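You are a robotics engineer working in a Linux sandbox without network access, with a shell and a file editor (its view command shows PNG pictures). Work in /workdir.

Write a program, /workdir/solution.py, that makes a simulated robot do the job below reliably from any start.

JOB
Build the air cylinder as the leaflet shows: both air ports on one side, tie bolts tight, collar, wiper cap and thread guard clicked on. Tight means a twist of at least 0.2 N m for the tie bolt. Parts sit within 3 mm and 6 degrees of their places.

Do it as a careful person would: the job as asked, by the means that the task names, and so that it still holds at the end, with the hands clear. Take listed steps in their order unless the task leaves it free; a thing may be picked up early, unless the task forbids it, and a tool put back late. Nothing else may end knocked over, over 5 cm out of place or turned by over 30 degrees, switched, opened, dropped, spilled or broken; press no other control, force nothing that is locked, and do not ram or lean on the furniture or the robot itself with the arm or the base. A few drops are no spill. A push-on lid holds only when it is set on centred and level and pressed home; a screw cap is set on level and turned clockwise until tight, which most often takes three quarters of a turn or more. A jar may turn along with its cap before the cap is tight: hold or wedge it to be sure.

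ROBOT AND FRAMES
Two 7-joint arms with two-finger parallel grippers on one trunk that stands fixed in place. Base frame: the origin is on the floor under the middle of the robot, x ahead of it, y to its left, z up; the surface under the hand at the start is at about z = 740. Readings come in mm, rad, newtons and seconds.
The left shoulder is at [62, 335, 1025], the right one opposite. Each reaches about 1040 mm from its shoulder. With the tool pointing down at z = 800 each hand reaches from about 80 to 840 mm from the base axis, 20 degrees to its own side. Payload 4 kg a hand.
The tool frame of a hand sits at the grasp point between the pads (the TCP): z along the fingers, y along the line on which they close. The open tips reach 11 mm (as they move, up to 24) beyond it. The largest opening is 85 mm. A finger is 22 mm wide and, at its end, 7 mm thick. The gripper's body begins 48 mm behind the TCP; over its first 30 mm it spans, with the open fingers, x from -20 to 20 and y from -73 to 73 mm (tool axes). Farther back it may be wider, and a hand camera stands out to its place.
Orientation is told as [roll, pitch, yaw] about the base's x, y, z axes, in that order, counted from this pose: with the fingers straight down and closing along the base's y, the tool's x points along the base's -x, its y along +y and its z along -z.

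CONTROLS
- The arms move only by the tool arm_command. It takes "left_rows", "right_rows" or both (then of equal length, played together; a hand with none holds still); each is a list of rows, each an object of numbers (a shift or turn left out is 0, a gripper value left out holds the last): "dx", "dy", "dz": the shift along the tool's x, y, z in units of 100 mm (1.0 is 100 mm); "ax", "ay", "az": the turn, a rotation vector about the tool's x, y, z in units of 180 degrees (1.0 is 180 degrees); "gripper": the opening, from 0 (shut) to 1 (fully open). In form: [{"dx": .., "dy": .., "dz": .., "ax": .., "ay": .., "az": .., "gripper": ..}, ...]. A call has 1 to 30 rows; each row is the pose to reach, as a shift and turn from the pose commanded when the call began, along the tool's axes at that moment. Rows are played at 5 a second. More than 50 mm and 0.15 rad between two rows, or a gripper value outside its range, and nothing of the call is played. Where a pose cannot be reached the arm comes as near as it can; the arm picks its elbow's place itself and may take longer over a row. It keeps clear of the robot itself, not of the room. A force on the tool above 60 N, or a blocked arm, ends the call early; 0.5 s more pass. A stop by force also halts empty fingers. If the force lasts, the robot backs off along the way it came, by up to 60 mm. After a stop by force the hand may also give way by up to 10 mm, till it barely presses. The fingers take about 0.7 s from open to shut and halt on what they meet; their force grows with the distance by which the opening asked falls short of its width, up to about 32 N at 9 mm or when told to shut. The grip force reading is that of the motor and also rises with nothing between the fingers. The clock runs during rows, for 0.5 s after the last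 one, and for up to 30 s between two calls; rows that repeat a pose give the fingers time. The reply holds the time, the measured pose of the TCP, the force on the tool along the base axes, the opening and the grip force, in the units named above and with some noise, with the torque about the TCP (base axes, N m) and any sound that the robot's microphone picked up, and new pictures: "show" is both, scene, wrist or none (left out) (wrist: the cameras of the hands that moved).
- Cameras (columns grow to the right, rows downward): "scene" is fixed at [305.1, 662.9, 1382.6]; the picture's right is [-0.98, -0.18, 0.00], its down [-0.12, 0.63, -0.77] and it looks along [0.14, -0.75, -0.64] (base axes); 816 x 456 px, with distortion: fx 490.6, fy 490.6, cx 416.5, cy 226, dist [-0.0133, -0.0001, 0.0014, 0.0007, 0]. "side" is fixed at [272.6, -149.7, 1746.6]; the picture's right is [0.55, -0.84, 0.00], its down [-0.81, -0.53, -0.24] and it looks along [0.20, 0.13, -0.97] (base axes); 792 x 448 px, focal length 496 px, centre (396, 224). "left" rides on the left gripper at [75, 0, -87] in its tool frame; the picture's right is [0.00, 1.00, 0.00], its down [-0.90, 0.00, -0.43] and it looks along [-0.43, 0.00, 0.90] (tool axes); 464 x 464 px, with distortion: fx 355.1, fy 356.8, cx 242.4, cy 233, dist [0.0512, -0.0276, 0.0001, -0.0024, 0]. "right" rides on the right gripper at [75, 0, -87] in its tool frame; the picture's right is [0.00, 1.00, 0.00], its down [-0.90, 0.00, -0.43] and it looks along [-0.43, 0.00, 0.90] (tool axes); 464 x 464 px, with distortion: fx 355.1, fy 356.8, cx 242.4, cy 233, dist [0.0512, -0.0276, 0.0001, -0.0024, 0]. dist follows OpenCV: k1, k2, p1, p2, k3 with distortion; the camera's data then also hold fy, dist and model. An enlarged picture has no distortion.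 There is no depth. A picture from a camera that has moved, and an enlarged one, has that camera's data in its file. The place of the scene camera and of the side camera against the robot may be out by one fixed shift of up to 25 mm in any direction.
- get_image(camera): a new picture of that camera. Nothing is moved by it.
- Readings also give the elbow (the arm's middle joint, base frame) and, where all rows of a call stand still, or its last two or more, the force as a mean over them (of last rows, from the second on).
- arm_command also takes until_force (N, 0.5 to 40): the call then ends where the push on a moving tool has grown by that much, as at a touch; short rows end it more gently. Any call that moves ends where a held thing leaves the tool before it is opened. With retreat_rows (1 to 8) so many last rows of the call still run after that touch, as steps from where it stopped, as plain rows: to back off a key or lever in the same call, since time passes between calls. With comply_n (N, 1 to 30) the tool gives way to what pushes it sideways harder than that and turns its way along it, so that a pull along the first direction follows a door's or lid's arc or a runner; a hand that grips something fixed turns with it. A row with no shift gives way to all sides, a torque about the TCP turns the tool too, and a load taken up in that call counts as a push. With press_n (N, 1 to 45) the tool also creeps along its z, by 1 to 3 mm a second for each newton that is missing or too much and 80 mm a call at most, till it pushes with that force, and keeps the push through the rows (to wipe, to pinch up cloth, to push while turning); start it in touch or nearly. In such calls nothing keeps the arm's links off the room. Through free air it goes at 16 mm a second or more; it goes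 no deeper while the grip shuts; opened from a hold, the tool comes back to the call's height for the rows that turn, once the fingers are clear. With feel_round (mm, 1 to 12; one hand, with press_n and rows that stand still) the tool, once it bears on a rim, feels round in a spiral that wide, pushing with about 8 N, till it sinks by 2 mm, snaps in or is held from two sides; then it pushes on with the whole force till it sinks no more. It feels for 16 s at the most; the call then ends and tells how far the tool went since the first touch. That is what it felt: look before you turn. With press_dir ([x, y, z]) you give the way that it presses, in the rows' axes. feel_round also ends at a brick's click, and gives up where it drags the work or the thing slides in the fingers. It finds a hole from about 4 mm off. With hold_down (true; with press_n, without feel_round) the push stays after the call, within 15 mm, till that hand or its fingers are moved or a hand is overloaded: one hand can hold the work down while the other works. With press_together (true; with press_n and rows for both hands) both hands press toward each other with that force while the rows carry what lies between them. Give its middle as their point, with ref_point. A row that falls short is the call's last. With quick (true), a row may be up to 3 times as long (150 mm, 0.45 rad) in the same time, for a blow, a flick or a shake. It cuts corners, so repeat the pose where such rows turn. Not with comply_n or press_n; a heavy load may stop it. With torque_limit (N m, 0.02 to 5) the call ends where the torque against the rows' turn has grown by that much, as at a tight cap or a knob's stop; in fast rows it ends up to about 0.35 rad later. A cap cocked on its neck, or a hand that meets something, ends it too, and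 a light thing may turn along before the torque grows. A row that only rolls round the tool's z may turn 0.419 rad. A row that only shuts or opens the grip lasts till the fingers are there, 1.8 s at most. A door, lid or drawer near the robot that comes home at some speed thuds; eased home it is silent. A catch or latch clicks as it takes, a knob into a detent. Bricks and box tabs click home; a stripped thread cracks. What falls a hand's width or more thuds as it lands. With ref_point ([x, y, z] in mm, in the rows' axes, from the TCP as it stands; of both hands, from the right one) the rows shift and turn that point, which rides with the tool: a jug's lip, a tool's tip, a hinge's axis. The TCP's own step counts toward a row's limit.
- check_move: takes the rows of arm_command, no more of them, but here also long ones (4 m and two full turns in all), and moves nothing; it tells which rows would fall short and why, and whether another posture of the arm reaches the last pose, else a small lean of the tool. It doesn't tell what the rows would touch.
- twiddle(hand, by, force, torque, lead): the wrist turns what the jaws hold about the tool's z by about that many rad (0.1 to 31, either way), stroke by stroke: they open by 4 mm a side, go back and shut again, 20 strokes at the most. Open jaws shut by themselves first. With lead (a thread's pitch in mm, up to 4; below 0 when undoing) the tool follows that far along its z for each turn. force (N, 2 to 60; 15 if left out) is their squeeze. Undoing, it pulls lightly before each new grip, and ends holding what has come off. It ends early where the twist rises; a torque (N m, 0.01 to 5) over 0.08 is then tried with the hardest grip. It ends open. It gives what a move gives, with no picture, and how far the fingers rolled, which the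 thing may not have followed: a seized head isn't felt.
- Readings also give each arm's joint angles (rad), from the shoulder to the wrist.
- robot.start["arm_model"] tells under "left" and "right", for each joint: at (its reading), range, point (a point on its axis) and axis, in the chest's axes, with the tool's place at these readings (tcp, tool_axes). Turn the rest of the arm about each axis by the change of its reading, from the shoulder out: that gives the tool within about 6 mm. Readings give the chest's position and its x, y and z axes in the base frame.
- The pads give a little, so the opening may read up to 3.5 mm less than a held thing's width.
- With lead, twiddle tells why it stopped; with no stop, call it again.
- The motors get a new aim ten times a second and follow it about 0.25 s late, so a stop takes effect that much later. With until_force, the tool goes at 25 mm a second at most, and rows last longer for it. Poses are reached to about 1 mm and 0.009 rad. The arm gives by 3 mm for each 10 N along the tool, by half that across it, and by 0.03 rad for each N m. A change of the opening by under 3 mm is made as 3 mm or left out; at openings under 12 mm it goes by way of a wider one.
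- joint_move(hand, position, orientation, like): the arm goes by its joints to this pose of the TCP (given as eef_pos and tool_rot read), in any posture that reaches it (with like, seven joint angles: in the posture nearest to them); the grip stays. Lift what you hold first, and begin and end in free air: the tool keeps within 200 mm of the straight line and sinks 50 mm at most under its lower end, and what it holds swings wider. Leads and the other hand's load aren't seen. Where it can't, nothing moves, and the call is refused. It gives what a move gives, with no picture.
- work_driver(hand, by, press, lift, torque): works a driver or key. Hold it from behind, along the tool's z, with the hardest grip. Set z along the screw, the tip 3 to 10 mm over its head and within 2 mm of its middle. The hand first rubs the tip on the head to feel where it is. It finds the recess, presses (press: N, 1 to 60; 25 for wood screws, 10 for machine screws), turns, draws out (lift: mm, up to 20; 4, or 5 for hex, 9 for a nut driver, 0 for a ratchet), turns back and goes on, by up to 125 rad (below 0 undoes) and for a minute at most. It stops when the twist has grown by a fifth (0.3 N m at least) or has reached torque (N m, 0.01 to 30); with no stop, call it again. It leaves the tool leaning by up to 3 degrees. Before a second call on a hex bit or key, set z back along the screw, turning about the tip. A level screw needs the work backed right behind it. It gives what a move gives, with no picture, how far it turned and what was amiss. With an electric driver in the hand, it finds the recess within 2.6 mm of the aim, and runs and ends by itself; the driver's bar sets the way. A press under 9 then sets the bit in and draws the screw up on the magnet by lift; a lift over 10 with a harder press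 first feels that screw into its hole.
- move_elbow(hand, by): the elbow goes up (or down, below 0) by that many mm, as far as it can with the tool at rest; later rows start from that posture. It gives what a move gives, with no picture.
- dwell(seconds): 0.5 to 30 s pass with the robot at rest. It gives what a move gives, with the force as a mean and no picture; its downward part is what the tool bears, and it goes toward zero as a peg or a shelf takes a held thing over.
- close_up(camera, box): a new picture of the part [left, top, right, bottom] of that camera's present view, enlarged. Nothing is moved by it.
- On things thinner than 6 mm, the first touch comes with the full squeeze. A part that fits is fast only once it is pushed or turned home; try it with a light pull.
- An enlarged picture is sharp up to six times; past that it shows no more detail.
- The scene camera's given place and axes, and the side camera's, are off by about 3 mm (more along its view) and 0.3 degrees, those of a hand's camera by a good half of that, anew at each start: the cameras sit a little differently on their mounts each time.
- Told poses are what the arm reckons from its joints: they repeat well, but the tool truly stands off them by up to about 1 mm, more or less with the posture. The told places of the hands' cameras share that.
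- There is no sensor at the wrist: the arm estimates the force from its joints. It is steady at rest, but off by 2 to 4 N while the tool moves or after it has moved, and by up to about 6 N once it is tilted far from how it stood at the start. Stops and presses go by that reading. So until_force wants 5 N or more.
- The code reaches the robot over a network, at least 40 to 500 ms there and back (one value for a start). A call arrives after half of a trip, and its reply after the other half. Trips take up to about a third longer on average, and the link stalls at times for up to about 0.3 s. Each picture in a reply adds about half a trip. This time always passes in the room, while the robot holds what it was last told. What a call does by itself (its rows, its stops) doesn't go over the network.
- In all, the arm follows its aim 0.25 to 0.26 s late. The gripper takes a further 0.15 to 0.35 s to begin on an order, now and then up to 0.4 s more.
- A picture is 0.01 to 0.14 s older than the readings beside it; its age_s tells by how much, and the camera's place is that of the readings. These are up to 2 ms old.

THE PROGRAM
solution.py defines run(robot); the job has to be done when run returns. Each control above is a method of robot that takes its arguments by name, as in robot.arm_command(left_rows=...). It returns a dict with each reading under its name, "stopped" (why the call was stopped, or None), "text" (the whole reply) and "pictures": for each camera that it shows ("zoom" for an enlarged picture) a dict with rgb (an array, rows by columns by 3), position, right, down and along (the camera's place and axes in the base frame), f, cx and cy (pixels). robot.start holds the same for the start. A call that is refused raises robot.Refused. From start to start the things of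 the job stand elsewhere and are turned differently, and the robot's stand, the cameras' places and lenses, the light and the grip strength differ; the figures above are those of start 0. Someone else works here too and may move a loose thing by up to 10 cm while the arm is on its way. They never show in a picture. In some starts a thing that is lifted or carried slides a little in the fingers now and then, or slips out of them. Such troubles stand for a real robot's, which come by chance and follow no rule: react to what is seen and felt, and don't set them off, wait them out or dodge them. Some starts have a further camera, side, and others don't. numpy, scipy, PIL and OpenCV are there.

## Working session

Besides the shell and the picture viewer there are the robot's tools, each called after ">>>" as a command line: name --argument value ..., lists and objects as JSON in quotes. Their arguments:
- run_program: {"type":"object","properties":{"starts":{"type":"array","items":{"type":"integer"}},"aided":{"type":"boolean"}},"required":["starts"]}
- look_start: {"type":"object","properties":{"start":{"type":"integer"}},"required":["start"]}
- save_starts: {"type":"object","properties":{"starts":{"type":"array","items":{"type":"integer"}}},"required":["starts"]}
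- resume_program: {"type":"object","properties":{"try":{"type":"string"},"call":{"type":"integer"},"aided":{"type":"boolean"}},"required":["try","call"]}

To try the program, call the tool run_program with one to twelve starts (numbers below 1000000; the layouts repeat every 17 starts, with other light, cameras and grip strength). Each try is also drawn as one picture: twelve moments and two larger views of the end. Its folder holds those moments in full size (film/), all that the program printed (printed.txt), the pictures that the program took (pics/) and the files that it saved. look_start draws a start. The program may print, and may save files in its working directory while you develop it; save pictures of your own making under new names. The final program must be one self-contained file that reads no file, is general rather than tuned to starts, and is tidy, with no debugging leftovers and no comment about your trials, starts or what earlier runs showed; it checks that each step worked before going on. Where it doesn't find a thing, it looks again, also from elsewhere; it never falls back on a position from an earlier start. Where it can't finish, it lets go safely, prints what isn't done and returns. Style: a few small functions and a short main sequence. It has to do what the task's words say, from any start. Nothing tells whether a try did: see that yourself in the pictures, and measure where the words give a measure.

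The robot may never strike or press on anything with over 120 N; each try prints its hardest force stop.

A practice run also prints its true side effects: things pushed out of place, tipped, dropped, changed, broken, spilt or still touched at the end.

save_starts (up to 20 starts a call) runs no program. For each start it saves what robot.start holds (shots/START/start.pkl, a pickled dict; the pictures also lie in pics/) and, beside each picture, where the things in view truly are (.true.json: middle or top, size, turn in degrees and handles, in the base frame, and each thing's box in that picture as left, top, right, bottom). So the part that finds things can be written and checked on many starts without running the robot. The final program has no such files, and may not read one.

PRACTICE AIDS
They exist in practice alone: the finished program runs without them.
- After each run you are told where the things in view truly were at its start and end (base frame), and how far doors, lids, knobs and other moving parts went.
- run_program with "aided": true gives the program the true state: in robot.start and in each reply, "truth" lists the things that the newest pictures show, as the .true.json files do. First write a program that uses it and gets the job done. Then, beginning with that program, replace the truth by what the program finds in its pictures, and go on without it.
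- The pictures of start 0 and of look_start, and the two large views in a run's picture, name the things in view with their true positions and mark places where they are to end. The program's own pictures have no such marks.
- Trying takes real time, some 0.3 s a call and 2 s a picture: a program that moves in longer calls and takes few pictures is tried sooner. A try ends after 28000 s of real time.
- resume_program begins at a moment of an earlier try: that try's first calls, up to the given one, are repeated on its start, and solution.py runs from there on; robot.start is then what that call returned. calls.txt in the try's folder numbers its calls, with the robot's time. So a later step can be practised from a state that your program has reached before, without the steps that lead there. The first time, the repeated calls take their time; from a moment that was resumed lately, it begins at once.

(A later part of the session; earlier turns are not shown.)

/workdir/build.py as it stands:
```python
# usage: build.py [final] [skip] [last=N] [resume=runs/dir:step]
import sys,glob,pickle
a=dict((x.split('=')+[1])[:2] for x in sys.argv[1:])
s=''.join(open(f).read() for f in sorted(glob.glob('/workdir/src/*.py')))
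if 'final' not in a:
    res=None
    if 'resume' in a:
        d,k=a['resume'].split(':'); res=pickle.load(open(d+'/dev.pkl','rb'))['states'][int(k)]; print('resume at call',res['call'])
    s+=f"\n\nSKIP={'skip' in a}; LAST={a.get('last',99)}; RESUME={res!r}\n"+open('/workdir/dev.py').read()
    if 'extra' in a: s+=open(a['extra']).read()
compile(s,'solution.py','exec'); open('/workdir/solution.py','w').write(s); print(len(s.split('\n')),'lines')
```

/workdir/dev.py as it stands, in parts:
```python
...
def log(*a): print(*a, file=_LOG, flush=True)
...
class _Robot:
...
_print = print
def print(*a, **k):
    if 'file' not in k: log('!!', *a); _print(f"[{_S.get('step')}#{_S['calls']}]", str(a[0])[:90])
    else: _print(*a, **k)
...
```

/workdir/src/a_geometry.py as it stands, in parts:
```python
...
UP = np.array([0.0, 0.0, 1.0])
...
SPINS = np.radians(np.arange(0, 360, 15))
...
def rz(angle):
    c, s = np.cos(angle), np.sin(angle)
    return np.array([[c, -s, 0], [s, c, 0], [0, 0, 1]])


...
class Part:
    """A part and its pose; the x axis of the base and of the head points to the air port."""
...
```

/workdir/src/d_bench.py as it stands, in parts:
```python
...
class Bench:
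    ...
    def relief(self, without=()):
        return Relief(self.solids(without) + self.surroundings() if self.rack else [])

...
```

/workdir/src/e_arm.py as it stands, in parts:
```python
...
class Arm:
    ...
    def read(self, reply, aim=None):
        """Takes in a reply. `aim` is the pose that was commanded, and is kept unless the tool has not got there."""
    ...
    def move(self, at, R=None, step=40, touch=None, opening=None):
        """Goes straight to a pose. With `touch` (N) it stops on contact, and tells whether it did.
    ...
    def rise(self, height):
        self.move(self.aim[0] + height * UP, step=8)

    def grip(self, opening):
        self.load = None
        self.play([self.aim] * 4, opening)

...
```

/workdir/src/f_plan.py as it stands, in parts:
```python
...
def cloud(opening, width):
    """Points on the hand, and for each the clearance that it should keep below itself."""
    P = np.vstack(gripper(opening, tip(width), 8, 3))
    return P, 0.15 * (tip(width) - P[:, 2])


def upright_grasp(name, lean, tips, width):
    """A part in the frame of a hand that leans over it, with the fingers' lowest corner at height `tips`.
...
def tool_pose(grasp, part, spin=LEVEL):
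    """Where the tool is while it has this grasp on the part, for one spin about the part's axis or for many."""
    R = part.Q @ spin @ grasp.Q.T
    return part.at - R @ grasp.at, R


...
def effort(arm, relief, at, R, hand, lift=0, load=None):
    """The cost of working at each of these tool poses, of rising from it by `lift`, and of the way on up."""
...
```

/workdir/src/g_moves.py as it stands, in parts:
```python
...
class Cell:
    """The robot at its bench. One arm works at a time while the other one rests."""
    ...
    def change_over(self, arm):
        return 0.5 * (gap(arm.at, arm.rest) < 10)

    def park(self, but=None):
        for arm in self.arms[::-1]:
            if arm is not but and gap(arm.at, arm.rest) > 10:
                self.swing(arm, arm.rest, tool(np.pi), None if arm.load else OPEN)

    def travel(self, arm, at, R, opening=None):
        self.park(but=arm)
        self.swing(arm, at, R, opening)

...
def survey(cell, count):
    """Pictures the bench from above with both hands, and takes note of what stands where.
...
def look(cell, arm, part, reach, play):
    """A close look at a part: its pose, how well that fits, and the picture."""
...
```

```bash
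cd /workdir; cat src/b_view.py src/c_find.py
```

```text
# ---------------------------------------------------------------- pictures

def edge_field(image, blur):
    """Edge strength (0 to 1) with the direction of the edge's normal as a doubled complex angle."""
    soft = cv2.GaussianBlur(image, (0, 0), blur)
    g = cv2.Sobel(soft, -1, 1, 0) + 1j * cv2.Sobel(soft, -1, 0, 1)
    return (g * g).sum(2) / (np.linalg.norm(g, axis=2) + 20) ** 2


class View:
    """A picture with its camera.

    `hidden` marks the pixels that nearer things cover; `layers` are the pictures whose edges count.
    """

    def __init__(self, picture, correction=np.zeros(6), grey=None):
        self.told = picture
        axes = np.array([picture['right'], picture['down'], picture['along']]).T
        self.eye = picture['position'] + axes @ correction[:3]
        self.axes = axes @ turn(correction[3:] / 100)
        self.focal = np.array([picture['f'], picture.get('fy', picture['f'])])
        self.centre = np.array([picture['cx'], picture['cy']])
        self.dist = np.array(picture.get('dist', np.zeros(5)), float)
        self.rgb = picture['rgb'].astype(np.float32)
        self.soft = cv2.GaussianBlur(self.rgb, (0, 0), 0.8)
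        self.hidden, self.hand = np.zeros((2, *self.rgb.shape[:2]), np.uint8)
        self.grey = np.log(np.median(self.rgb[:len(self.rgb) * 2 // 3:4, ::4], (0, 1)) + 10) if grey is None else grey
        self.layers, self.fields, self.plans = [self.rgb], {}, {}

    def field(self, blur):
        if blur not in self.fields:
            self.fields[blur] = np.mean([edge_field(layer, blur) for layer in self.layers], 0)
        return self.fields[blur]

    def depth(self, P):
        return (P - self.eye) @ self.axes[:, 2]

    def project(self, P):
        d = (P - self.eye) @ self.axes
        x, y = np.moveaxis(np.clip(d[..., :2] / np.maximum(d[..., 2:], 1), -1.5, 1.5), -1, 0)
        k1, k2, p1, p2 = self.dist[:4]
        r2 = x * x + y * y
        s = 1 + k1 * r2 + k2 * r2 * r2 + 2 * p1 * y + 2 * p2 * x
        return np.stack([x * s + p2 * r2, y * s + p1 * r2], -1) * self.focal + self.centre

    def ray(self, uv):
        xy = cv2.undistortPoints(((np.reshape(uv, (-1, 1, 2)) - self.centre) / self.focal), np.eye(3), self.dist)[:, 0]
        return unit(np.c_[xy, np.ones(len(xy))] @ self.axes.T)

    def hide(self, solids):
        for solid in solids:
            solid = solid[self.depth(solid) > 10]
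            if len(solid) > 2:
                cv2.fillConvexPoly(self.hidden, cv2.convexHull(self.project(solid).astype(np.int32)), 1)
        return self

    def hide_hand(self, solids):
        """Hides the pads, and what is black where the rest of the hand may be."""
        light = np.log(self.soft + 10).max(2) - self.grey.max()
        self.hide(solids[4:]).hidden &= cv2.dilate((light < -0.55).astype(np.uint8), np.ones((9, 9)))
        self.hand = self.hide(solids[:4]).hidden.copy()
        return self

    def hide_only(self, solids):
        self.hidden = self.hand.copy()
        return self.hide(solids)

    def sample(self, image, uv, blank=0):
        """The image's nearest pixels; `blank` outside the picture and where it is hidden."""
        u, v = np.moveaxis(np.rint(uv).astype(int), -1, 0)
        height, width = self.hidden.shape
        cu, cv = u.clip(2, width - 3), v.clip(2, height - 3)
        return np.where((cu == u) & (cv == v) & (self.hidden[cv, cu] == 0), image[cv, cu], blank)

    def shows(self, P):
        return self.sample(self.hidden, self.project(P), 1) == 0

    def tints(self, rgb):
        """Log red/green, log blue/green and log brightness, against the picture's median."""
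        c = np.log(rgb + 10) - self.grey
        return np.stack([c[..., 0] - c[..., 1], c[..., 2] - c[..., 1], c.max(-1)], -1)

    def colours(self, P):
        """The tints at those of the points that are visible."""
        u, v = np.rint(self.project(P[self.shows(P)])).astype(int).T
        return self.tints(self.rgb[v, u]) if len(u) else np.zeros((1, 3))

    def plan(self, height, area, pixel):
        """The edge field of a level plane over `area` (x range, y range), as seen from straight above."""
        if height not in self.plans:
            x, y = np.meshgrid(np.arange(*area[0], pixel), np.arange(*area[1], pixel))
            uv = self.project(np.dstack([x, y, np.full(x.shape, height)])).astype(np.float32)
            self.plans = {height: (x, y, uv, edge_field(cv2.remap(self.rgb, uv[..., 0], uv[..., 1], cv2.INTER_LINEAR), 0.8))}
        return self.plans[height]

    def outline(self, shape, at, Q):
        """The visible edge points of a shape, with their pixels and their normals in the picture."""
        P, T = shape.edges(np.linalg.solve(Q, self.eye - at))
        P, T = at + P @ Q.T, T @ Q.T
        P, T = P[self.shows(P)], T[self.shows(P)]
        uv = self.project(P)
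        return P, uv, unit(self.project(P + 0.1 * T) - uv)[:, ::-1] * [-1, 1]

    def scores(self, outline, shifts, step, share=1):
        """How well an outline lies on edges after each of these shifts, which are `step` apart."""
        P, uv, normal = outline
        moves = np.stack([self.project(P + share * way) - uv for way in LEVEL])
        blur = round(max(0.7, 0.8 * step * self.focal[0] / self.depth(P).mean()), 1)
        return (self.sample(self.field(blur), uv + np.tensordot(shifts, moves, 1)) * (normal @ [1, -1j]) ** 2).real.mean(1)

    def search(self, shape, at, Q, reach, pivot=np.inf):
        """The best level shift of an outline within `reach`, and its score. A pivot height stays put."""
        P, *_ = outline = self.outline(shape, at, Q)
        if len(P) < 20:
            return at, 0.0
        step = max(0.3, 0.7 * self.depth(P).mean() / self.focal[0], reach / 25)
        ticks = np.arange(-reach, reach + step / 2, step)
        shifts = np.array(list(product(ticks, ticks, [0])))
        scores = self.scores(outline, shifts, step, 1 - (P - at) @ Q[:, 2:] / pivot)
        return at + shifts[scores.argmax()], scores.max()

    def pull(self, uv, normal, spread):
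        """How far along their normals the nearest edges lie from these pixels, and how clear they are."""
        d = np.arange(-np.ceil(3 * spread) - 1, np.ceil(3 * spread) + 1.1, 0.5)
        X = (uv[:, None] + normal[:, None] * d[:, None]).astype(np.float32)
        strips = cv2.remap(self.soft, X[..., 0], X[..., 1], cv2.INTER_LINEAR, borderMode=cv2.BORDER_REPLICATE)
        slope = np.linalg.norm(np.gradient(strips, d, axis=1), axis=2)
        bell = np.exp(-0.5 * (d / spread) ** 2)
        weight = slope * slope / (slope + 6) * bell + 1e-9
        return weight @ d / weight.sum(1), weight.sum(1) / (weight.sum(1) + 2 * bell.sum())

    def fit(self, shape, at, Q, reach, play, deep=0, frame=LEVEL):
        """The pose near a guess, also up to `deep` along the line of sight, and its score."""
        sight, fits = unit(at + Q[:, 2] * shape.face[2] - self.eye), []
        for d in np.arange(-deep, deep + 1, 1.5):
            pose = self.search(shape, at + sight * d, Q, reach)[0], Q
            for spreads in ((6, 5, 4, 3, 3, 2), (2, 2, 1.5, 1.5, 1, 1, 1)):
                pose = refine([self], shape, *pose, play, spreads, frame)
            fits.append((*pose, self.search(shape, *pose, 0)[1]))
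        return max(fits, key=lambda t: t[2] - 0.015 * gap(t[0], at))

    def in_sight(self, part):
        """The share of a part's edges that the picture can show."""
        return self.shows(part.point(part.gauge.edges((self.eye - part.at) @ part.Q)[0])).mean()


def refine(views, shape, at, Q, play, spreads, frame=LEVEL):
    """Settles an outline on the edges of the views. `play` is the expected error along the frame's axes and about them."""
    outlines = [(view, *view.outline(shape, at, Q)) for view in views]
    outlines = [(view, P, normal) for view, P, _, normal in outlines if len(P) >= 20]
    if not outlines:
        return at, Q
    x, stiffness, middle = np.zeros(6), (np.array(play) + 1e-6) ** -2.0, outlines[0][1].mean(0)
    for spread in spreads:
        A, b = np.diag(stiffness), -x * stiffness
        for view, P, normal in outlines:
            arms = (P - middle) @ turn(frame @ x[3:]).T
            P = middle + frame @ x[:3] + arms
            uv = view.project(P)
            offset, weight = view.pull(uv, normal, spread)
            ways = [*frame.T, *(np.cross(axis, arms) for axis in frame.T)]
            J = np.array([((view.project(P + way / 1000) - uv) * normal).sum(1) * 1000 for way in ways])
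            A, b = A + J * weight / 4 @ J.T, b + J * weight / 4 @ offset * 1.5
        x += np.linalg.solve(A, b)
    return middle + frame @ x[:3] + turn(frame @ x[3:]) @ (at - middle), turn(frame @ x[3:]) @ Q


# ---------------------------------------------------------------- finding parts

LONG = ('piston rod', 'barrel', 'tie bolt')


def hue_match(tints, shape):
    return 1 / (1 + (gap(tints, [*shape.colour, 0]) / (0.12 + 0.35 * np.linalg.norm(shape.colour))) ** 4)


def colour_match(view, part):
    """The share of the part's upper face that has the right colour and is evenly bright."""
    inner, outer, height = part.gauge.face
    height -= min(5, part.shape.height / 2) * (tilt(part.Q) > 0.6)
    radii = inner + min(2, (outer - inner) / 2), (inner + outer) / 2
    seen = view.colours(part.point(np.vstack([circle(r, height, 24) for r in radii])))
    light = np.median(seen[:, 2])
    plausible = part.gauge.light[0] < light < part.gauge.light[1]
    return plausible * np.mean(hue_match(seen, part.shape) / (1 + ((seen[:, 2] - light) / 0.55) ** 4))


def judge(view, part, reach):
    """How well the view shows the part within `reach` of this place (0 to 1), and the part moved there."""
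    at, score = view.search(part.gauge, part.at, part.Q, reach)
    part = Part(part.name, at, part.Q)
    return score * colour_match(view, part) * np.sqrt(view.in_sight(part)), part


def credible(view, part, score):
    """Whether a close look bears a part out. Glare or shade may spoil its colour."""
    return score * (0.3 + 0.7 * colour_match(view, part)) > 0.14


def best_sight(views, part, reach):
    return max((judge(view, part, reach) for view in views), key=lambda t: t[0])


def face_port(view, part):
    """Turns a base or a head by quarter turns so that its x axis points to the brass and blue air port."""
    def evidence(Q):
        nut, collet = (view.colours(part.at + box((x, x + 3), (-4, 4), (z, z + 3), 2) @ Q.T) @ [1, -1, 0]
                       for x, z in ((43, part.shape.plate - 10), (51, part.shape.plate - 10)))
        return np.percentile(nut, 80) - np.percentile(collet, 20)
    part.Q = max((part.Q @ rz(k * np.pi / 2) for k in range(4)), key=evidence)
    return evidence(part.Q)


def dark_bore(view, part):
    """Near 1 for the through bore of the head, near 0 for the shallow socket of the base."""
    darkest = np.percentile(view.colours(part.point(np.vstack([circle(r, 25) for r in (2, 5, 8)])))[:, 2], 10)
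    return 1 / (1 + np.exp((darkest + 0.75) / 0.1))


@lru_cache(None)
def stencils(name, pixel):
    """The outline of a part's upper face as kernels for an edge field, one for each heading worth trying."""
    shape = SHAPES[name]
    if shape.plate:
        P, T = shape.edges(1000 * UP)
        P, T = P[gap(P, 0) > 30], T[gap(P, 0) > 30]
    else:
        P = np.vstack([circle(r, 0, 90) for r in shape.face[:2] if r > 0])
        T = unit(np.cross(UP, P))
    half, kernels = int(gap(P, 0).max() / pixel) + 2, []
    for yaw in np.radians(np.arange(0, 90, 5) if shape.plate else [0]):
        kernel = np.zeros((2 * half + 1,) * 2, complex)
        i, j, _ = (np.rint(P @ rz(yaw).T / pixel).astype(int).clip(-half, half) + half).T
        np.add.at(kernel, (j, i), -(T @ rz(yaw).T @ [1, 1j, 0]) ** 2 / len(P))
        kernels.append((yaw, kernel))
    return kernels


def upright_candidates(view, name, floor, area, most=4, pixel=1.25):
    """Places in `area` (x range, y range) where the part may stand at height `floor`, with their scores."""
    shape = SHAPES[name]
    area = tuple((max(low, middle - 320), min(high, middle + 320)) for (low, high), middle in zip(area, view.eye))
    if any(high - low < 60 for low, high in area):
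        return []
    x, y, uv, field = view.plan(4 * round((floor + shape.face[2]) / 4), area, pixel)
    field = field * (view.sample(view.hidden, uv, 1) == 0)
    yaws, kernels = zip(*stencils(name, pixel))
    maps = np.array([cv2.filter2D(field.real, -1, k.real) + cv2.filter2D(field.imag, -1, k.imag) for k in kernels])
    best, found = maps.max(0), []
    for _ in range(5 * most):
        j, i = np.unravel_index(best.argmax(), best.shape)
        if best[j, i] < 0.05 or len(found) == most:
            break
        cv2.circle(best, (i, j), int(0.6 * shape.face[1] / pixel), -1, -1)
        part = Part(name, np.array([x[j, i], y[j, i], floor]), rz(yaws[maps[:, j, i].argmax()]))
        if colour_match(view, part) > 0.2:
            score, part = judge(view, part, 2)
            if shape.plate:
                score *= np.clip(face_port(view, part), 0.5, 1)
            if shape.plate and floor == TABLE:
                score *= 1 - 0.6 * abs(dark_bore(view, part) - (name == 'head'))
            found.append((score, part))
    return found


def walls(shape):
    """The straight stretches of a profile, as radius, lower end and upper end."""
    return [(r, z, z2) for (r, z), (r2, z2) in zip(shape.profile, shape.profile[1:]) if r == r2 and z2 > z + 2]


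def long_evidence(view, shape, at, axis):
    """For many places and axes of a long part: how well the edges show both of its flanks, and its rims."""
    flanks = np.array([(0.9 * r, z) for r, a, b in walls(shape) for z in np.arange(a + 2, b, 4)])
    rims = np.array([(r, z) for r, a, b in walls(shape) for z in (a, b)])
    across = unit(np.cross(axis, at - view.eye))
    course = (unit(view.project(at + shape.height * axis) - view.project(at)) @ [1, -1j])[:, None] ** 2

    def edges(P, way):
        return (view.sample(view.field(1.0), view.project(at[:, None] + P[:, :1] * way[:, None] + P[:, 1:] * axis[:, None])) * course).real

    return (np.minimum(-edges(flanks, across), -edges(flanks, -across)).clip(0) @ np.sqrt(flanks[:, 0])
            + sum(edges(rims, side * np.cross(axis, across)) for side in (-1, 1)) @ np.sqrt(rims[:, 0]) / 2)


def along_edges(view, shape, area):
    """For each straight edge in the picture: the places and axes in which a long part on the table fits it best."""
    shaft, low, high = max(walls(shape), key=lambda wall: wall[2] - wall[1])
    segments, guesses = cv2.createLineSegmentDetector().detect(view.rgb.mean(2).astype(np.uint8))[0], []
    for ends in [] if segments is None else segments.reshape(-1, 2, 2).astype(float):
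        first, last = view.ray(ends)
        sight, across = unit(first + last), unit(np.cross(first, last))
        distance = (view.eye[2] - TABLE - 30) / max(-sight[2], 0.1)
        if (not 0.2 * (high - low) < np.linalg.norm(last - first) * distance < 1.3 * shape.height
                or view.sample(view.hidden, ends.mean(0), 1) or not within(area, view.eye + distance * sight)):
            continue
        angle = np.radians(np.arange(0, 360, 3))[:, None]
        axes = np.cos(angle) * sight + np.sin(angle) * unit(last - first)
        axes = axes[(axes[:, 2] > -0.4) & (abs(axes @ sight) < 0.9)]
        lift = (np.outer(gap(axes, 0), shape.profile[:, 0]) - np.outer(axes[:, 2], shape.profile[:, 1])).max(1)
        k, station, offset = np.array(list(product(range(len(axes)), np.arange(low, high, 3), np.linspace(-shaft, shaft, 5)))).T
        axis, lift = axes[k.astype(int)], lift[k.astype(int)]
        at = view.eye + offset[:, None] * across - station[:, None] * axis
        at += sight * ((TABLE + lift - at[:, 2]) / sight[2])[:, None]
        scores = long_evidence(view, shape, at, axis) - 100 * ~(within(area, at) & within(area, at + shape.height * axis))
        best = np.argsort(-scores)[:min(1000, (scores > 0).sum())]
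        guesses += [(scores.max(), at[best], axis[best])] * (len(best) > 0)
    return sorted(guesses, key=lambda t: -t[0])[:8]


def long_guesses(views, name, area):
    """Rough poses in which a long part may lie or lean on the table, with their evidence."""
    guesses = []
    for _, at, axis in [guess for view in views for guess in along_edges(view, SHAPES[name], area)]:
        scores = sum(long_evidence(view, SHAPES[name], at, axis) for view in views)
        part = Part(name, at[scores.argmax()], along(axis[scores.argmax()]))
        guesses.append((scores.max() / (0.5 + sum(view.in_sight(part) for view in views)), part))
    return guesses


def blobs(views, name, points):
    """Those three of the points at which the views most agree on the colour of a part, or on edges if it is grey."""
    shape, votes, seen, found = SHAPES[name], 0, 0.4, []
    for view in views:
        likeness = abs(view.field(1.0)) if shape.colour is METAL else hue_match(view.tints(view.soft), shape)
        spread, uv = 0.75 * shape.face[1] * view.focal[0] / (view.eye[2] - TABLE), view.project(points)
        votes = votes + np.sqrt(view.sample(cv2.GaussianBlur(likeness * (view.hidden == 0), (0, 0), spread), uv))
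        seen = seen + (view.sample(view.hidden, uv, 1) == 0)
    votes = votes / seen
    for _ in range(3):
        found.append(points[votes.argmax()])
        votes[gap(points, found[-1]) < 50] = 0
    return found


def short_guesses(views, name, middle):
    """Rough poses, at any tilt, of a short part whose middle is near this point, with their evidence."""
    shape, guesses = SHAPES[name], []
    shifts = np.array(list(product(np.linspace(-12, 12, 11), repeat=3)))
    for slope in np.linspace(0, np.pi, 13)[:7 if shape.reversible or shape.plate else 13]:
        for yaw, spin in product(np.linspace(0, 2 * np.pi, max(1, int(24 * np.sin(slope))), False), SPINS[:6 if shape.plate else 1]):
            Q = rz(yaw) @ ry(slope) @ rz(spin)
            outlines = [(view, view.outline(shape, middle - Q @ shape.middle, Q)) for view in views]
            scores = sum(view.scores([x[::len(P) // 90 + 1] for x in (P, *rest)], shifts, 1.6)
                         for view, (P, *rest) in outlines if len(P) >= 20) + 0 * shifts[:, 0]
            guesses.append((scores.max(), Part(name, middle + shifts[scores.argmax()] - Q @ shape.middle, Q)))
    return guesses


def agreement(views, part):
    """How well the views show the part (0 to 1), as far as they have it in sight."""
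    return sum(judge(view, part, 1)[0] for view in views) / (sum(np.sqrt(view.in_sight(part)) for view in views) + 0.3)


def settled(views, guesses):
    """The best of these rough poses fitted to all views, with their scores, the best first."""
    found = []
    for _, part in sorted(guesses, key=lambda t: -t[0])[:16]:
        for spreads in ((4, 3, 3, 2, 2), (2, 1.5, 1.5, 1, 1, 1)):
            part.at, part.Q = refine(views, part.shape, part.at, part.Q, (3, 3, 3, 0.1, 0.1, 0.1), spreads)
        found.append((agreement(views, part), part))
    return sorted(found, key=lambda t: -t[0])


def locate(views, corners, around, reach):
    """The level pose of a fixture, near `around`, in which its outline through `corners` fits the views best."""
    sides = [np.linspace(a, b, int(np.linalg.norm(b - a) / 14) + 3) for a, b in zip(corners, np.roll(corners, -1, 0))]
    P, T = np.vstack([side[1:-1] for side in sides]), np.vstack([unit(side[2:] - side[1:-1]) for side in sides])
    at, yaw = np.array(around, float), 0.0
    for reach, step, sweep, blur in ((reach, 6, 0.2, 3.0), (12, 1.5, 0.04, 1.0)):
        ticks = np.arange(-reach, reach + 1, step)
        places, yaws = at + list(product(ticks, ticks, [0])), yaw + np.linspace(-sweep, sweep, 9)
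        scores = np.zeros((len(yaws), len(places)))
        for (k, angle), view in product(enumerate(yaws), views):
            X = P @ rz(angle).T
            tangent = unit(view.project(at + X + T @ rz(angle).T) - view.project(at + X)) @ [1, -1j]
            scores[k] -= (view.sample(view.field(blur), view.project(places[:, None] + X)) * tangent ** 2).real.mean(1)
        k, i = np.unravel_index(scores.argmax(), scores.shape)
        at, yaw = places[i], yaws[k]
    return at, rz(yaw), scores.max()
```

```bash
cd /workdir; cat > x6.py <<'EOF'

# experiment: which holds lift the soft rings
def _truth(cell, name, arm):
    r = cell.robot.get_image(camera=arm.hand)
    return [(np.round(t['centre']).tolist(), round(t.get('tilt', 0))) for t in r.get('truth') or [] if t['name'] == name]
def run(robot):
    _S['t0'] = _time.time(); r = _Robot(robot); cell = Cell(r); b = cell.bench
    try:
        for arm in cell.arms: arm.read(cell.robot.move_elbow(hand=arm.hand, by=100))
        survey(cell, 0)
        for name, mid in (('stepped seal', 23.5), ('barrel seal', 25.5)):
            for kind, lean, squeeze in (('out', 0, 46), ('out', 0, 36), ('out', 0, 0), ('wall', 0, 0), ('wall', 0.9, 0)):
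                _S['step'] = _S.get('step', 0) + 1; log(f"==== step {_S['step']} {name} {kind} {lean} {squeeze}")
                try:
                    part = next(p for p in b.loose if p.name == name)
                    width, opening = (46, 71) if kind == 'out' else (5, 22)
                    options = []
                    for side, l in product((1, -1), (lean, -lean)):
                        g = upright_grasp(name, l, 0.5, width); g.at = g.at + [0, side * mid * (kind == 'wall'), 0]
                        at, R = tool_pose(g, part, np.array([rz(a) for a in SPINS]))
                        for arm in cell.arms:
                            c = effort(arm, b.relief([part]), at, R, cloud(opening, width), 50) + cell.change_over(arm)
                            options.append((c.min(), arm, Part(name, g.at, g.Q @ rz(SPINS[c.argmin()]).T)))
                    cost, arm, g = min(options, key=lambda t: t[0])
                    if not np.isfinite(cost): _print(name, kind, lean, 'no plan'); continue
                    at, R = tool_pose(g, part); cell.travel(arm, at + 50 * UP, R, opening)
                    seen, score, view = look(cell, arm, part, 14, (2, 2, 0.2, 0, 0, 0)); part.at = seen.at
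                    at, R = tool_pose(g, part); arm.move(at + 30 * UP, R); arm.move(at, step=4, touch=6)
                    arm.grip(squeeze); arm.grip(squeeze); w = arm.width; arm.move(at + 20 * UP, step=5); arm.move(at + 70 * UP, step=15); cell.robot.dwell(seconds=1)
                    t = _truth(cell, name, arm); w2 = arm.width
                    arm.move(at + 1 * UP, step=5, touch=6); arm.grip(opening); arm.rise(60)
                    _print(name[:4], kind, lean, squeeze, f'c{cost:.0f} s{score:.2f} w', w, w2, part.at.round(), t, _truth(cell, name, arm))
                except cell.faults as f:
                    print(f'{name}: {f}')
        cell.park()
    except Exception:
        log(_tb.format_exc()); _print(_tb.format_exc()[-500:])
EOF
python3 build.py extra=x6.py
```

```text
1951 lines
```

>>> run_program --starts '[85,87]' --aided true

```text
start 85: the program ran to its end; ended at 430 s after 216 calls; force stops 0; side effects: none; picture: runs/042_start85/film.png
truly, at the start (base frame, mm): cylinder base middle [439.0, 129.0, 762.0], turned -89.0 degrees; barrel seal middle [565.0, -40.0, 755.0], turned -90.0 degrees; bumper ring middle [342.0, 76.0, 744.0], turned -72.0 degrees; piston rod middle [309.0, -172.0, 828.0], turned -171.0 degrees; piston seal middle [372.0, -254.0, 744.0], turned -135.0 degrees; guide ring middle [477.0, -141.0, 745.0], turned -15.0 degrees; magnet ring middle [317.0, 264.0, 744.0], turned 68.0 degrees; piston seal middle [393.0, -172.0, 744.0], turned 82.0 degrees; piston disc middle [365.0, -70.0, 744.0], turned -164.0 degrees; cylinder barrel middle [508.0, 306.0, 788.0], turned 102.0 degrees; stepped seal middle [560.0, 149.0, 745.0], turned 162.0 degrees; cylinder head middle [414.0, -363.0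, 759.0], turned 96.0 degrees; guide bush middle [652.0, -258.0, 753.0], turned 63.0 degrees; tie bolt middle [566.0, -111.0, 826.0], turned -90.0 degrees; tie bolt middle [566.0, -167.0, 826.0], turned -90.0 degrees; tie bolt middle [566.0, -223.0, 826.0], turned -90.0 degrees
truly, at the end (base frame, mm): cylinder base middle [439.0, 129.0, 762.0], turned -89.0 degrees; barrel seal middle [570.0, -30.0, 754.0], turned -67.0 degrees; bumper ring middle [342.0, 76.0, 744.0], turned -72.0 degrees; piston rod middle [309.0, -172.0, 828.0], turned -171.0 degrees; piston seal middle [372.0, -254.0, 744.0], turned -135.0 degrees; guide ring middle [477.0, -141.0, 745.0], turned -15.0 degrees; magnet ring middle [317.0, 264.0, 744.0], turned 68.0 degrees; piston seal middle [393.0, -172.0, 744.0], turned 82.0 degrees; piston disc middle [365.0, -70.0, 744.0], turned -164.0 degrees; cylinder barrel middle [508.0, 306.0, 788.0], turned 102.0 degrees; stepped seal middle [565.0, 148.0, 745.0], turned 153.0 degrees; cylinder head middle [414.0, -363.0, 759.0], turned 96.0 degrees; guide bush middle [652.0, -258.0, 753.0], turned 63.0 degrees; tie bolt middle [566.0, -111.0, 826.0], turned -90.0 degrees; tie bolt middle [566.0, -167.0, 826.0], turned -90.0 degrees; tie bolt middle [566.0, -223.0, 826.0], turned -90.0 degrees
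step out 0 46 c0 s0.70 w 46.4 46.0 [561. 149. 741.] [([561.0, 150.0, 745.0], 0)] [([561.0, 150.0, 745.0], 0)]
step out 0 36 c0 s0.71 w 36.7 36.7 [561. 149. 741.] [([560.0, 150.0, 815.0], 0)] [([560.0, 150.0, 745.0], 0)]
step out 0 0 c0 s0.72 w 25.7 25.7 [561. 149. 741.] [([560.0, 150.0, 814.0], 0)] [([560.0, 150.0, 745.0], 0)]
step wall 0 0 c0 s0.70 w 10.9 10.9 [561. 150. 741.] [([562.0, 149.0, 815.0], 0)] [([563.0, 149.0, 745.0], 0)]
step wall 0.9 0 c1 s0.60 w 7.4 7.4 [564. 149. 741.] [([565.0, 148.0, 814.0], 0)] [([565.0, 148.0, 745.0], 0)]
barr out 0 46 c1 s0.69 w 46.0 45.6 [566. -40. 754.] [([563.0, -38.0, 755.0], 0)] [([563.0, -38.0, 755.0], 0)]
barr out 0 36 c1 s0.71 w 35.5 35.5 [564. -38. 755.] [([564.0, -38.0, 755.0], 0)] [([564.0, -38.0, 755.0], 0)]
barr out 0 0 c1 s0.74 w 0.0 0.0 [564. -38. 755.] [([567.0, -36.0, 755.0], 0)] [([566.0, -37.0, 755.0], 0)]
barr wall 0 0 c0 s0.68 w 0.0 0.0 [567. -36. 754.] [([567.0, -35.0, 755.0], 0)] [([567.0, -35.0, 755.0], 0)]
barr wall 0.9 0 c2 s0.59 w 2.7 2.7 [567. -33. 753.] [([570.0, -31.0, 825.0], 0)] [([570.0, -30.0, 754.0], 15)]

start 87: the program ran to its end; ended at 231 s after 97 calls; force stops 0; side effects: cyl seal is still touched; picture: runs/042_start87/film.png
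truly, at the start (base frame, mm): cylinder base middle [531.0, 83.0, 762.0], turned -109.0 degrees; barrel seal middle [665.0, -40.0, 755.0], turned -90.0 degrees; bumper ring middle [424.0, 78.0, 744.0], turned -5.0 degrees; piston rod middle [862.0, -194.0, 828.0], turned -151.0 degrees; piston seal middle [414.0, 154.0, 744.0], turned 84.0 degrees; guide ring middle [428.0, -404.0, 745.0], turned -128.0 degrees; magnet ring middle [645.0, 109.0, 744.0], turned 115.0 degrees; piston seal middle [507.0, -51.0, 744.0], turned -41.0 degrees; piston disc middle [500.0, -147.0, 744.0], turned -54.0 degrees; cylinder barrel middle [631.0, 280.0, 788.0], turned 140.0 degrees; stepped seal middle [459.0, 284.0, 745.0], turned -76.0 degrees; cylinder head middle [509.0, -296.0, 759.0], turned -4.0 degrees; guide bush middle [726.0, -103.0, 753.0], turned 1.0 degrees; tie bolt middle [666.0, -111.0, 826.0], turned -90.0 degrees; tie bolt middle [666.0, -167.0, 826.0], turned -90.0 degrees; tie bolt middle [666.0, -223.0, 826.0], turned -90.0 degrees
truly, at the end (base frame, mm): cylinder base middle [531.0, 83.0, 762.0], turned -109.0 degrees; barrel seal middle [666.0, -39.0, 758.0], turned -82.0 degrees; bumper ring middle [424.0, 78.0, 744.0], turned -5.0 degrees; piston rod middle [862.0, -194.0, 828.0], turned -151.0 degrees; piston seal middle [414.0, 154.0, 744.0], turned 84.0 degrees; guide ring middle [428.0, -404.0, 745.0], turned -128.0 degrees; magnet ring middle [645.0, 109.0, 744.0], turned 115.0 degrees; piston seal middle [507.0, -51.0, 744.0], turned -41.0 degrees; piston disc middle [500.0, -147.0, 744.0], turned -54.0 degrees; cylinder barrel middle [631.0, 280.0, 788.0], turned 140.0 degrees; stepped seal middle [459.0, 285.0, 745.0], turned -79.0 degrees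; cylinder head middle [509.0, -296.0, 759.0], turned -4.0 degrees; guide bush middle [726.0, -103.0, 753.0], turned 1.0 degrees; tie bolt middle [665.0, -112.0, 826.0], turned -78.0 degrees; tie bolt middle [666.0, -167.0, 826.0], turned -90.0 degrees; tie bolt middle [666.0, -223.0, 826.0], turned -90.0 degrees
step out 0 46 c1 s0.69 w 43.9 46.0 [458. 287. 735.] [([459.0, 285.0, 745.0], 0)] [([459.0, 285.0, 745.0], 0)]
stepped seal out 0 no plan
stepped seal out 0 no plan
stepped seal wall 0 no plan
stepped seal wall 0.9 no plan
barr out 0 46 c2 s0.64 w 46.8 46.0 [667. -38. 749.] [([666.0, -41.0, 755.0], 0)] [([666.0, -41.0, 755.0], 0)]
barr out 0 36 c3 s0.68 w 36.9 36.4 [666. -42. 750.] [([666.0, -42.0, 755.0], 0)] [([666.0, -42.0, 755.0], 0)]
[8#96] barrel seal: stopped in row 5 (right hand): the arm was blocked (hand on something outside
barrel seal wall 0 no plan
barrel seal wall 0.9 no plan
un
    cell.park()
    ~~~~~~~~~^^
  File "solution.py", line 1275, in park
    self.swing(arm, arm.rest, tool(np.pi), None if arm.load else OPEN)
    ~~~~~~~~~~^^^^^^^^^^^^^^^^^^^^^^^^^^^^^^^^^^^^^^^^^^^^^^^^^^^^^^^^
  File "solution.py", line 1295, in swing
    arm.move(stop, tipped)
    ~~~~~~~~^^^^^^^^^^^^^^
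  File "solution.py", line 960, in move
    raise self.mishap(stopped)
<run_path>.Trouble: stopped in row 5 (right hand): the arm was blocked; the commanded pose is now the measured one
```

```bash
cd /workdir; for s in 85 86 87 88 89 90 91 92; do echo "== $s"; grep -E "DROP|Trouble|Not done|assembled" runs/040_start$s/printed.txt | cut -c1-130 | tail -12; done; cat st.sh
```

```text
== 85
DROP piston rod 0.29 [353. -82. 974.]
[3#130] Trouble: the piston rod slipped out of the fingers
DROP magnet ring 0.46 [301. 197. 922.]
[6#278] Trouble: the magnet ring slipped out of the fingers
[6#332] Trouble: the magnet ring is not seen on the cylinder
DROP piston disc 0.0 [365. -70. 961.]
[8#450] Trouble: the piston disc slipped out of the fingers
DROP head 0.75 [498. -11. 969.]
[12#623] Trouble: the head slipped out of the fingers
DROP thread guard 0.27 [342. -15. 972.]
[20#889] Trouble: the thread guard slipped out of the fingers
[20#956] The cylinder is assembled.
== 86
DROP piston disc 0.0 [346.  58. 960.]
[8#344] Trouble: the piston disc slipped out of the fingers
DROP stepped seal 0.93 [461.  60. 961.]
[11#492] Trouble: the stepped seal is not seen in the fingers
[11#549] Trouble: the stepped seal is not home
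[11#588] Trouble: the fingers do not get down round the stepped seal
[11#641] Trouble: the stepped seal is not home
[11#685] Trouble: the stepped seal is not seen in the fingers
[11#733] Trouble: no arm can bring the stepped seal to the cylinder
[11#774] Trouble: no arm can bring the stepped seal to the cylinder
[11#824] Trouble: the stepped seal is not seen on the cylinder
[11#824] Not done: mount the stepped seal; mount the head; set in tie bolt 1; set in tie bolt 2; se
== 87
[2#103] Trouble: the bumper ring is not seen in the fingers
DROP piston seal 0.33 [522. -12. 959.]
[4#225] Trouble: the piston seal slipped out of the fingers
DROP guide ring 1.0 [538.  81. 999.]
[5#331] Trouble: the guide ring slipped out of the fingers
DROP magnet ring 0.33 [617. 104. 965.]
[6#372] Trouble: the magnet ring slipped out of the fingers
DROP guide bush 0.67 [607.  31. 961.]
[18#782] Trouble: the guide bush slipped out of the fingers
DROP thread guard 0.39 [683. -98. 960.]
[20#965] Trouble: the thread guard slipped out of the fingers
[20#1043] The cylinder is assembled.
== 88
DROP barrel seal 0.82 [548.  -7. 961.]
[1#81] Trouble: the barrel seal is not seen in the fingers
[1#144] Trouble: no arm can bring the barrel seal to the cylinder
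[1#188] Trouble: no arm can bring the barrel seal to the cylinder
[1#232] Trouble: no arm can bring the barrel seal to the cylinder
[1#276] Trouble: no arm can bring the barrel seal to the cylinder
[1#320] Trouble: no arm can bring the barrel seal to the cylinder
[1#364] Trouble: no arm can bring the barrel seal to the cylinder
[1#408] Trouble: no arm can bring the barrel seal to the cylinder
[1#408] Not done: mount the barrel seal; mount the bumper ring; mount the piston rod; mount the pi
== 89
[3#130] Trouble: the piston rod slipped out of the fingers
DROP piston seal 1.0 [519.  95. 960.]
[4#216] Trouble: the piston seal slipped out of the fingers
[5#282] Trouble: the guide ring slipped out of the fingers
DROP piston seal 0.0 [ 443. -246. 1000.]
[7#413] Trouble: the piston seal slipped out of the fingers
DROP barrel 0.76 [504.  62. 962.]
[10#569] Trouble: the barrel slipped out of the fingers
DROP stepped seal 0.0 [488. 235. 960.]
[11#691] Trouble: the stepped seal is not seen in the fingers
[12#780] Trouble: the head slipped out of the fingers
[20#1059] The cylinder is assembled.
== 90
[16#1227] Trouble: the tie bolt slipped out of the fingers
DROP guide bush 0.0 [ 532. -150.  960.]
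[18#1348] Trouble: the guide bush slipped out of the fingers
[20#1477] Trouble: the thread guard slipped out of the fingers
[20#1538] Trouble: the fingers missed the thread guard
[20#1600] Trouble: the fingers missed the thread guard
[20#1695] Trouble: the thread guard is not where it was
[20#1783] Trouble: the thread guard is not where it was
[20#1871] Trouble: the thread guard is not where it was
[20#1965] Trouble: the thread guard is not where it was
[20#2053] Trouble: the thread guard is not where it was
[20#2053] Not done: mount the thread guard
== 91
DROP barrel seal 0.75 [580.  61. 960.]
[1#115] Trouble: the barrel seal is not seen in the fingers
[1#188] Trouble: no arm can bring the barrel seal to the cylinder
[1#234] Trouble: no arm can bring the barrel seal to the cylinder
[1#280] Trouble: no arm can bring the barrel seal to the cylinder
[1#326] Trouble: no arm can bring the barrel seal to the cylinder
[1#372] Trouble: no arm can bring the barrel seal to the cylinder
[1#418] Trouble: no arm can bring the barrel seal to the cylinder
[1#464] Trouble: no arm can bring the barrel seal to the cylinder
[1#464] Not done: mount the barrel seal; mount the bumper ring; mount the piston rod; mount the pi
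== 92
DROP collar 0.33 [ 553. -221.  959.]
[9#447] Trouble: the collar slipped out of the fingers
DROP stepped seal 0.83 [566. -33. 960.]
[11#579] Trouble: the stepped seal is not seen in the fingers
[11#648] Trouble: the fingers do not get down round the stepped seal
[11#690] Trouble: no arm can bring the stepped seal to the cylinder
[11#732] Trouble: no arm can bring the stepped seal to the cylinder
[11#780] Trouble: the stepped seal is not where it was
[11#822] Trouble: no arm can bring the stepped seal to the cylinder
[11#870] Trouble: the stepped seal is not where it was
[11#912] Trouble: no arm can bring the stepped seal to the cylinder
[11#912] Not done: mount the stepped seal; mount the head; set in tie bolt 1; set in tie bolt 2; se
#!/bin/bash
# st.sh run_start step [width]
d=$(ls -d runs/${1/_/_start})
awk -v s="==== step $2 " 'index($0,s)==1{f=1;next} /^====/{f=0} f' $d/log.txt | awk '/^  #/{c=$1} /^(<<|>>|!!)/{print c,$0}' | grep -v -E 'measure_load|<< load|>> inspect|cal|survey|best_plan' | sed -e 's/array//g; s/  */ /g; s/\[ /[/g' | cut -c1-${3:-150}
```

```bash
cd /workdir; grep -h -o -E "the [a-z ]+ (slipped out|is not seen in the fingers)" runs/0[0-3]*/printed.txt | sort | uniq -c | sort -rn; grep -l -E "(barrel|stepped) seal (slipped|is not seen in the f)" runs/0[0-3]*/printed.txt; ./st.sh 040_86 11 | head -50; ./st.sh 040_92 11 | head -40
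```

```text
      7 the tie bolt is not seen in the fingers
      7 the stepped seal slipped out
      4 the thread guard is not seen in the fingers
      4 the magnet ring slipped out
      4 the magnet ring is not seen in the fingers
      2 the stepped seal is not seen in the fingers
      2 the head slipped out
      2 the bumper ring is not seen in the fingers
      2 the base slipped out
      2 the barrel slipped out
      2 the barrel seal is not seen in the fingers
      1 the tie bolt slipped out
      1 the thread guard slipped out
      1 the piston seal is not seen in the fingers
      1 the guide ring slipped out
      1 the guide bush slipped out
      1 the barrel seal slipped out
      1 the barrel is not seen in the fingers
runs/027_start34/printed.txt
runs/030_start37/printed.txt
runs/032_start35/printed.txt
runs/037_start58/printed.txt
runs/039_start74/printed.txt
runs/039_start78/printed.txt
runs/039_start79/printed.txt
runs/039_start80/printed.txt
runs/039_start82/printed.txt
runs/039_start83/printed.txt
runs/039_start84/printed.txt
#476 >> pick stepped seal [584.59 156.79 740. ] left cost 2.6 lean 0.0 rise 0
#485 >> put goal [450.92 55.17 868. ] entry 940
#487 !! DROP stepped seal k 0.93 [460.64 59.91 960.76]
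#492 !! Trouble: the stepped seal is not seen in the fingers
#531 << inspect (([4.02, 2.44, 12.37]), ([-0.5, -22. , 22.7]))
#531 >> press_home 
#549 << inspect (([3.55, -0.77, 10.76]), ([-5.8, -22.1, 28.6]))
#549 !! Trouble: the stepped seal is not home
#581 << inspect (([4.55, -0.48, 10.96]), ([-5.4, -21.9, 28.1]))
#581 >> pick stepped seal [454.42 54.42 878.96] left cost 11.5 lean 0.41 rise 0
#588 !! Trouble: the fingers do not get down round the stepped seal
#621 << inspect (([4.02, -2.07, 5.82]), ([-5.8, -9.5, -1.6]))
#621 >> press_home 
#641 << inspect (([6.98, -3.68, 8.45]), ([-6.5, -3.7, -178. ]))
#641 !! Trouble: the stepped seal is not home
#673 << inspect (([2.02, -2.75, 10.5 ]), ([1.1, -4.2, -18.8]))
#673 >> pick stepped seal [451.89 52.1 878.5 ] left cost 12.1 lean 0.08 rise 0
#681 >> put goal [449.87 54.85 868. ] entry 940
#685 !! Trouble: the stepped seal is not seen in the fingers
#724 << inspect None
#733 << identify stepped seal near [455. 56. 883.] views 3 score 0.67 (([456.1 , 56.6 , 876.04]), ([-0.24, -0.09, 0.97])) 5s
#733 << plan_aside stepped seal cost inf None 1s
#733 !! Trouble: no arm can bring the stepped seal to the cylinder
#765 << inspect None
#774 << identify stepped seal near [456. 56. 876.] views 3 score 0.68 (([456.02, 56.41, 875.71]), ([-0.24, -0.09, 0.97])) 4s
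#774 << plan_aside stepped seal cost inf None 1s
#774 !! Trouble: no arm can bring the stepped seal to the cylinder
#806 << inspect (([3.82, 2.09, 7.02]), ([7. , -15.4, -10. ]))
#806 >> press_home 
#824 << inspect None
#824 !! Trouble: the stepped seal is not seen on the cylinder
#824 !! Not done: mount the stepped seal; mount the head; set in tie bolt 1; set in tie bolt 2; set in tie bolt 3; set in tie bolt 4; tighten the tie 
 >> pick stepped seal [639.78 97.03 740. ] left cost 4.0 lean 0.0 rise 0
#572 >> put goal [547.35 -58.29 868. ] entry 940
#574 !! DROP stepped seal k 0.83 [566.36 -32.91 960.05]
#579 !! Trouble: the stepped seal is not seen in the fingers
#616 << inspect None
#627 << identify stepped seal near [640. 95. 745.] views 3 score 0.14 (([589.58, -8.39, 777.8 ]), ([0.46, 0.87, 0.17])) 4s
#639 << identify stepped seal near [588. -20. 760.] views 3 score 0.35 (([587.72, -20.46, 762.87]), ([0.36, 0.64, 0.67])) 7s
#639 << plan_aside stepped seal cost 18.2 (([511.73, 86.07, 740. ]), ([0., 0., 1.]), 20.6) 1s
#639 >> set_aside 
#639 >> pick stepped seal [586.1 -23.36 759.84] left cost 18.2 lean 0.83 rise 0
#648 !! Trouble: the fingers do not get down round the stepped seal
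#679 << inspect None
#690 << identify stepped seal near [588. -20. 761.] views 3 score 0.37 (([588.98, -20.16, 762.75]), ([0.56, 0.53, 0.64])) 3s
#690 << plan_aside stepped seal cost inf None 1s
#690 !! Trouble: no arm can bring the stepped seal to the cylinder
#721 << inspect None
#732 << identify stepped seal near [591. -19. 763.] views 3 score 0.37 (([588.76, -20.25, 762.83]), ([0.56, 0.53, 0.64])) 5s
#732 << plan_aside stepped seal cost inf None 1s
#732 !! Trouble: no arm can bring the stepped seal to the cylinder
#763 << inspect None
#774 << identify stepped seal near [589. -21. 763.] views 3 score 0.38 (([589.43, -19.17, 763.77]), ([0.46, 0.63, 0.62])) 5s
#774 << plan_aside stepped seal cost 11.0 (([511.73, 86.07, 740. ]), ([0., 0., 1.]), 20.6) 0s
#774 >> set_aside 
#774 >> pick stepped seal [587.33 -22.02 760.99] left cost 11.0 lean 0.91 rise 0
#780 !! Trouble: the stepped seal is not where it was
#811 << inspect None
#822 << identify stepped seal near [590. -19. 764.] views 3 score 0.35 (([587.73, -20.97, 762.35]), ([0.36, 0.55, 0.76])) 4s
#822 << plan_aside stepped seal cost inf None 1s
#822 !! Trouble: no arm can bring the stepped seal to the cylinder
#853 << inspect None
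#864 << identify stepped seal near [589. -20. 762.] views 3 score 0.36 (([587.66, -21.11, 761.63]), ([0.37, 0.53, 0.77])) 4s
#864 << plan_aside stepped seal cost 18.2 (([511.73, 86.07, 740. ]), ([0., 0., 1.]), 20.6) 1s
#864 >> set_aside 
#864 >> pick stepped seal [585.98 -23.48 758.18] left cost 18.2 lean 0.7 rise 0
#870 !! Trouble: the stepped seal is not where it was
#901 << inspect None
#912 << identify stepped seal near [590. -20. 762.] views 3 score 0.37 (([588.59, -20.1 , 762.93]), ([0.56, 0.52, 0.64])) 4s
#912 << plan_aside stepped seal cost inf None 1s
#912 !! Trouble: no arm can bring the stepped seal to the cylinder
#912 !! Not done: mount the stepped seal; mount the head; set in tie bolt 1; set in tie bolt 2; set in tie bolt 3; set in tie bolt 4; tighten the tie 
```

```bash
cd /workdir; for r in 027_start34 030_start37 032_start35 037_start58; do echo == $r; grep -E "Trouble|Not done|assembled" runs/$r/printed.txt | cut -c1-110 | head -8; grep -n -i -E "HEARD.*thud|left the tool|held thing" runs/$r/log.txt | cut -c1-170 | head -5; done
```

```text
== 027_start34
[1#65] Trouble: the barrel seal slipped out of the fingers
[1#92] Trouble: the barrel seal is not found
[1#119] Trouble: the barrel seal is not found
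[1#146] Trouble: the barrel seal is not found
[1#173] Trouble: the barrel seal is not found
[1#200] Trouble: the barrel seal is not found
[1#200] Not done: mount the barrel seal; mount the bumper ring; mount the piston rod; mount the pi
88:  #68 arm_c l t196.5 n2 until_force=12 p[240.3, 329.9, 1120.3] F[0.9, 0.5, 0.8] w72.3 HEARD thud
89:  #69 joint l t199.6 n0  p[419.9, 179.5, 1078.6] F[-2.1, 0.8, 0.9] w84.8 HEARD thud, thud
== 030_start37
[0#1] Trouble: stopped (right hand): the arm was blocked (upper arm on something outside); the c
[1#75] Trouble: the barrel seal is not seen in the fingers
[1#155] Trouble: the right hand falls short of its goal
[1#159] Trouble: the right hand falls short of its goal
[1#163] Trouble: the right hand falls short of its goal
[1#167] Trouble: the right hand falls short of its goal
[1#171] Trouble: the right hand falls short of its goal
[1#171] Not done: mount the barrel seal; mount the bumper ring; mount the piston rod; mount the pi
== 032_start35
[1#80] Trouble: the left hand falls short of its goal
[5#246] Trouble: it found no way there; nothing moved
[5#248] Trouble: the guide ring slipped out of the fingers
[5#291] Trouble: it found no way there; nothing moved
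[6#364] Trouble: the magnet ring slipped out of the fingers
[11#553] Trouble: the stepped seal is not seen in the fingers
[11#555] Trouble: the stepped seal slipped out of the fingers
[11#587] Trouble: the stepped seal is not found
233:  #175 arm_c l t463.0 n3  p[450.0, 54.7, 814.3] F[1.1, 0.7, 0.3] w26.8 STOP stopped in row 3 (left hand): the held thing left the tool; the comman
342:  #247 joint r t636.5 n0  p[373.8, -179.6, 957.8] F[-0.7, -1.9, 1.1] w26.8 STOP stopped (right hand): the held thing left the tool; the commanded pose HEARD thud
493:  #363 arm_c l t910.0 n6  p[432.5, 180.0, 785.1] F[-0.2, 0.1, -1.1] w35.2 STOP stopped in row 6 (left hand): the held thing left the tool; the comman
766:  #550 arm_c l t1364.1 n25 until_force=6 p[450.8, 55.6, 955.8] F[2.1, 0.2, 0.6] w17.9 STOP stopped in row 7 (left hand): the held thing left the tool; the comman
775:  #555 joint l t1374.5 n0  p[311.1, -7.3, 988.7] F[2.5, 0.7, -0.4] w0.0 HEARD thud
== 037_start58
[11#398] Trouble: the stepped seal is not seen in the fingers
[11#444] Trouble: the fingers do not get down round the stepped seal
[11#486] Trouble: the fingers do not get down round the stepped seal
[11#528] Trouble: the fingers do not get down round the stepped seal
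[11#570] Trouble: the fingers do not get down round the stepped seal
[11#612] Trouble: the fingers do not get down round the stepped seal
[11#654] Trouble: the fingers do not get down round the stepped seal
[11#696] Trouble: the fingers do not get down round the stepped seal
```

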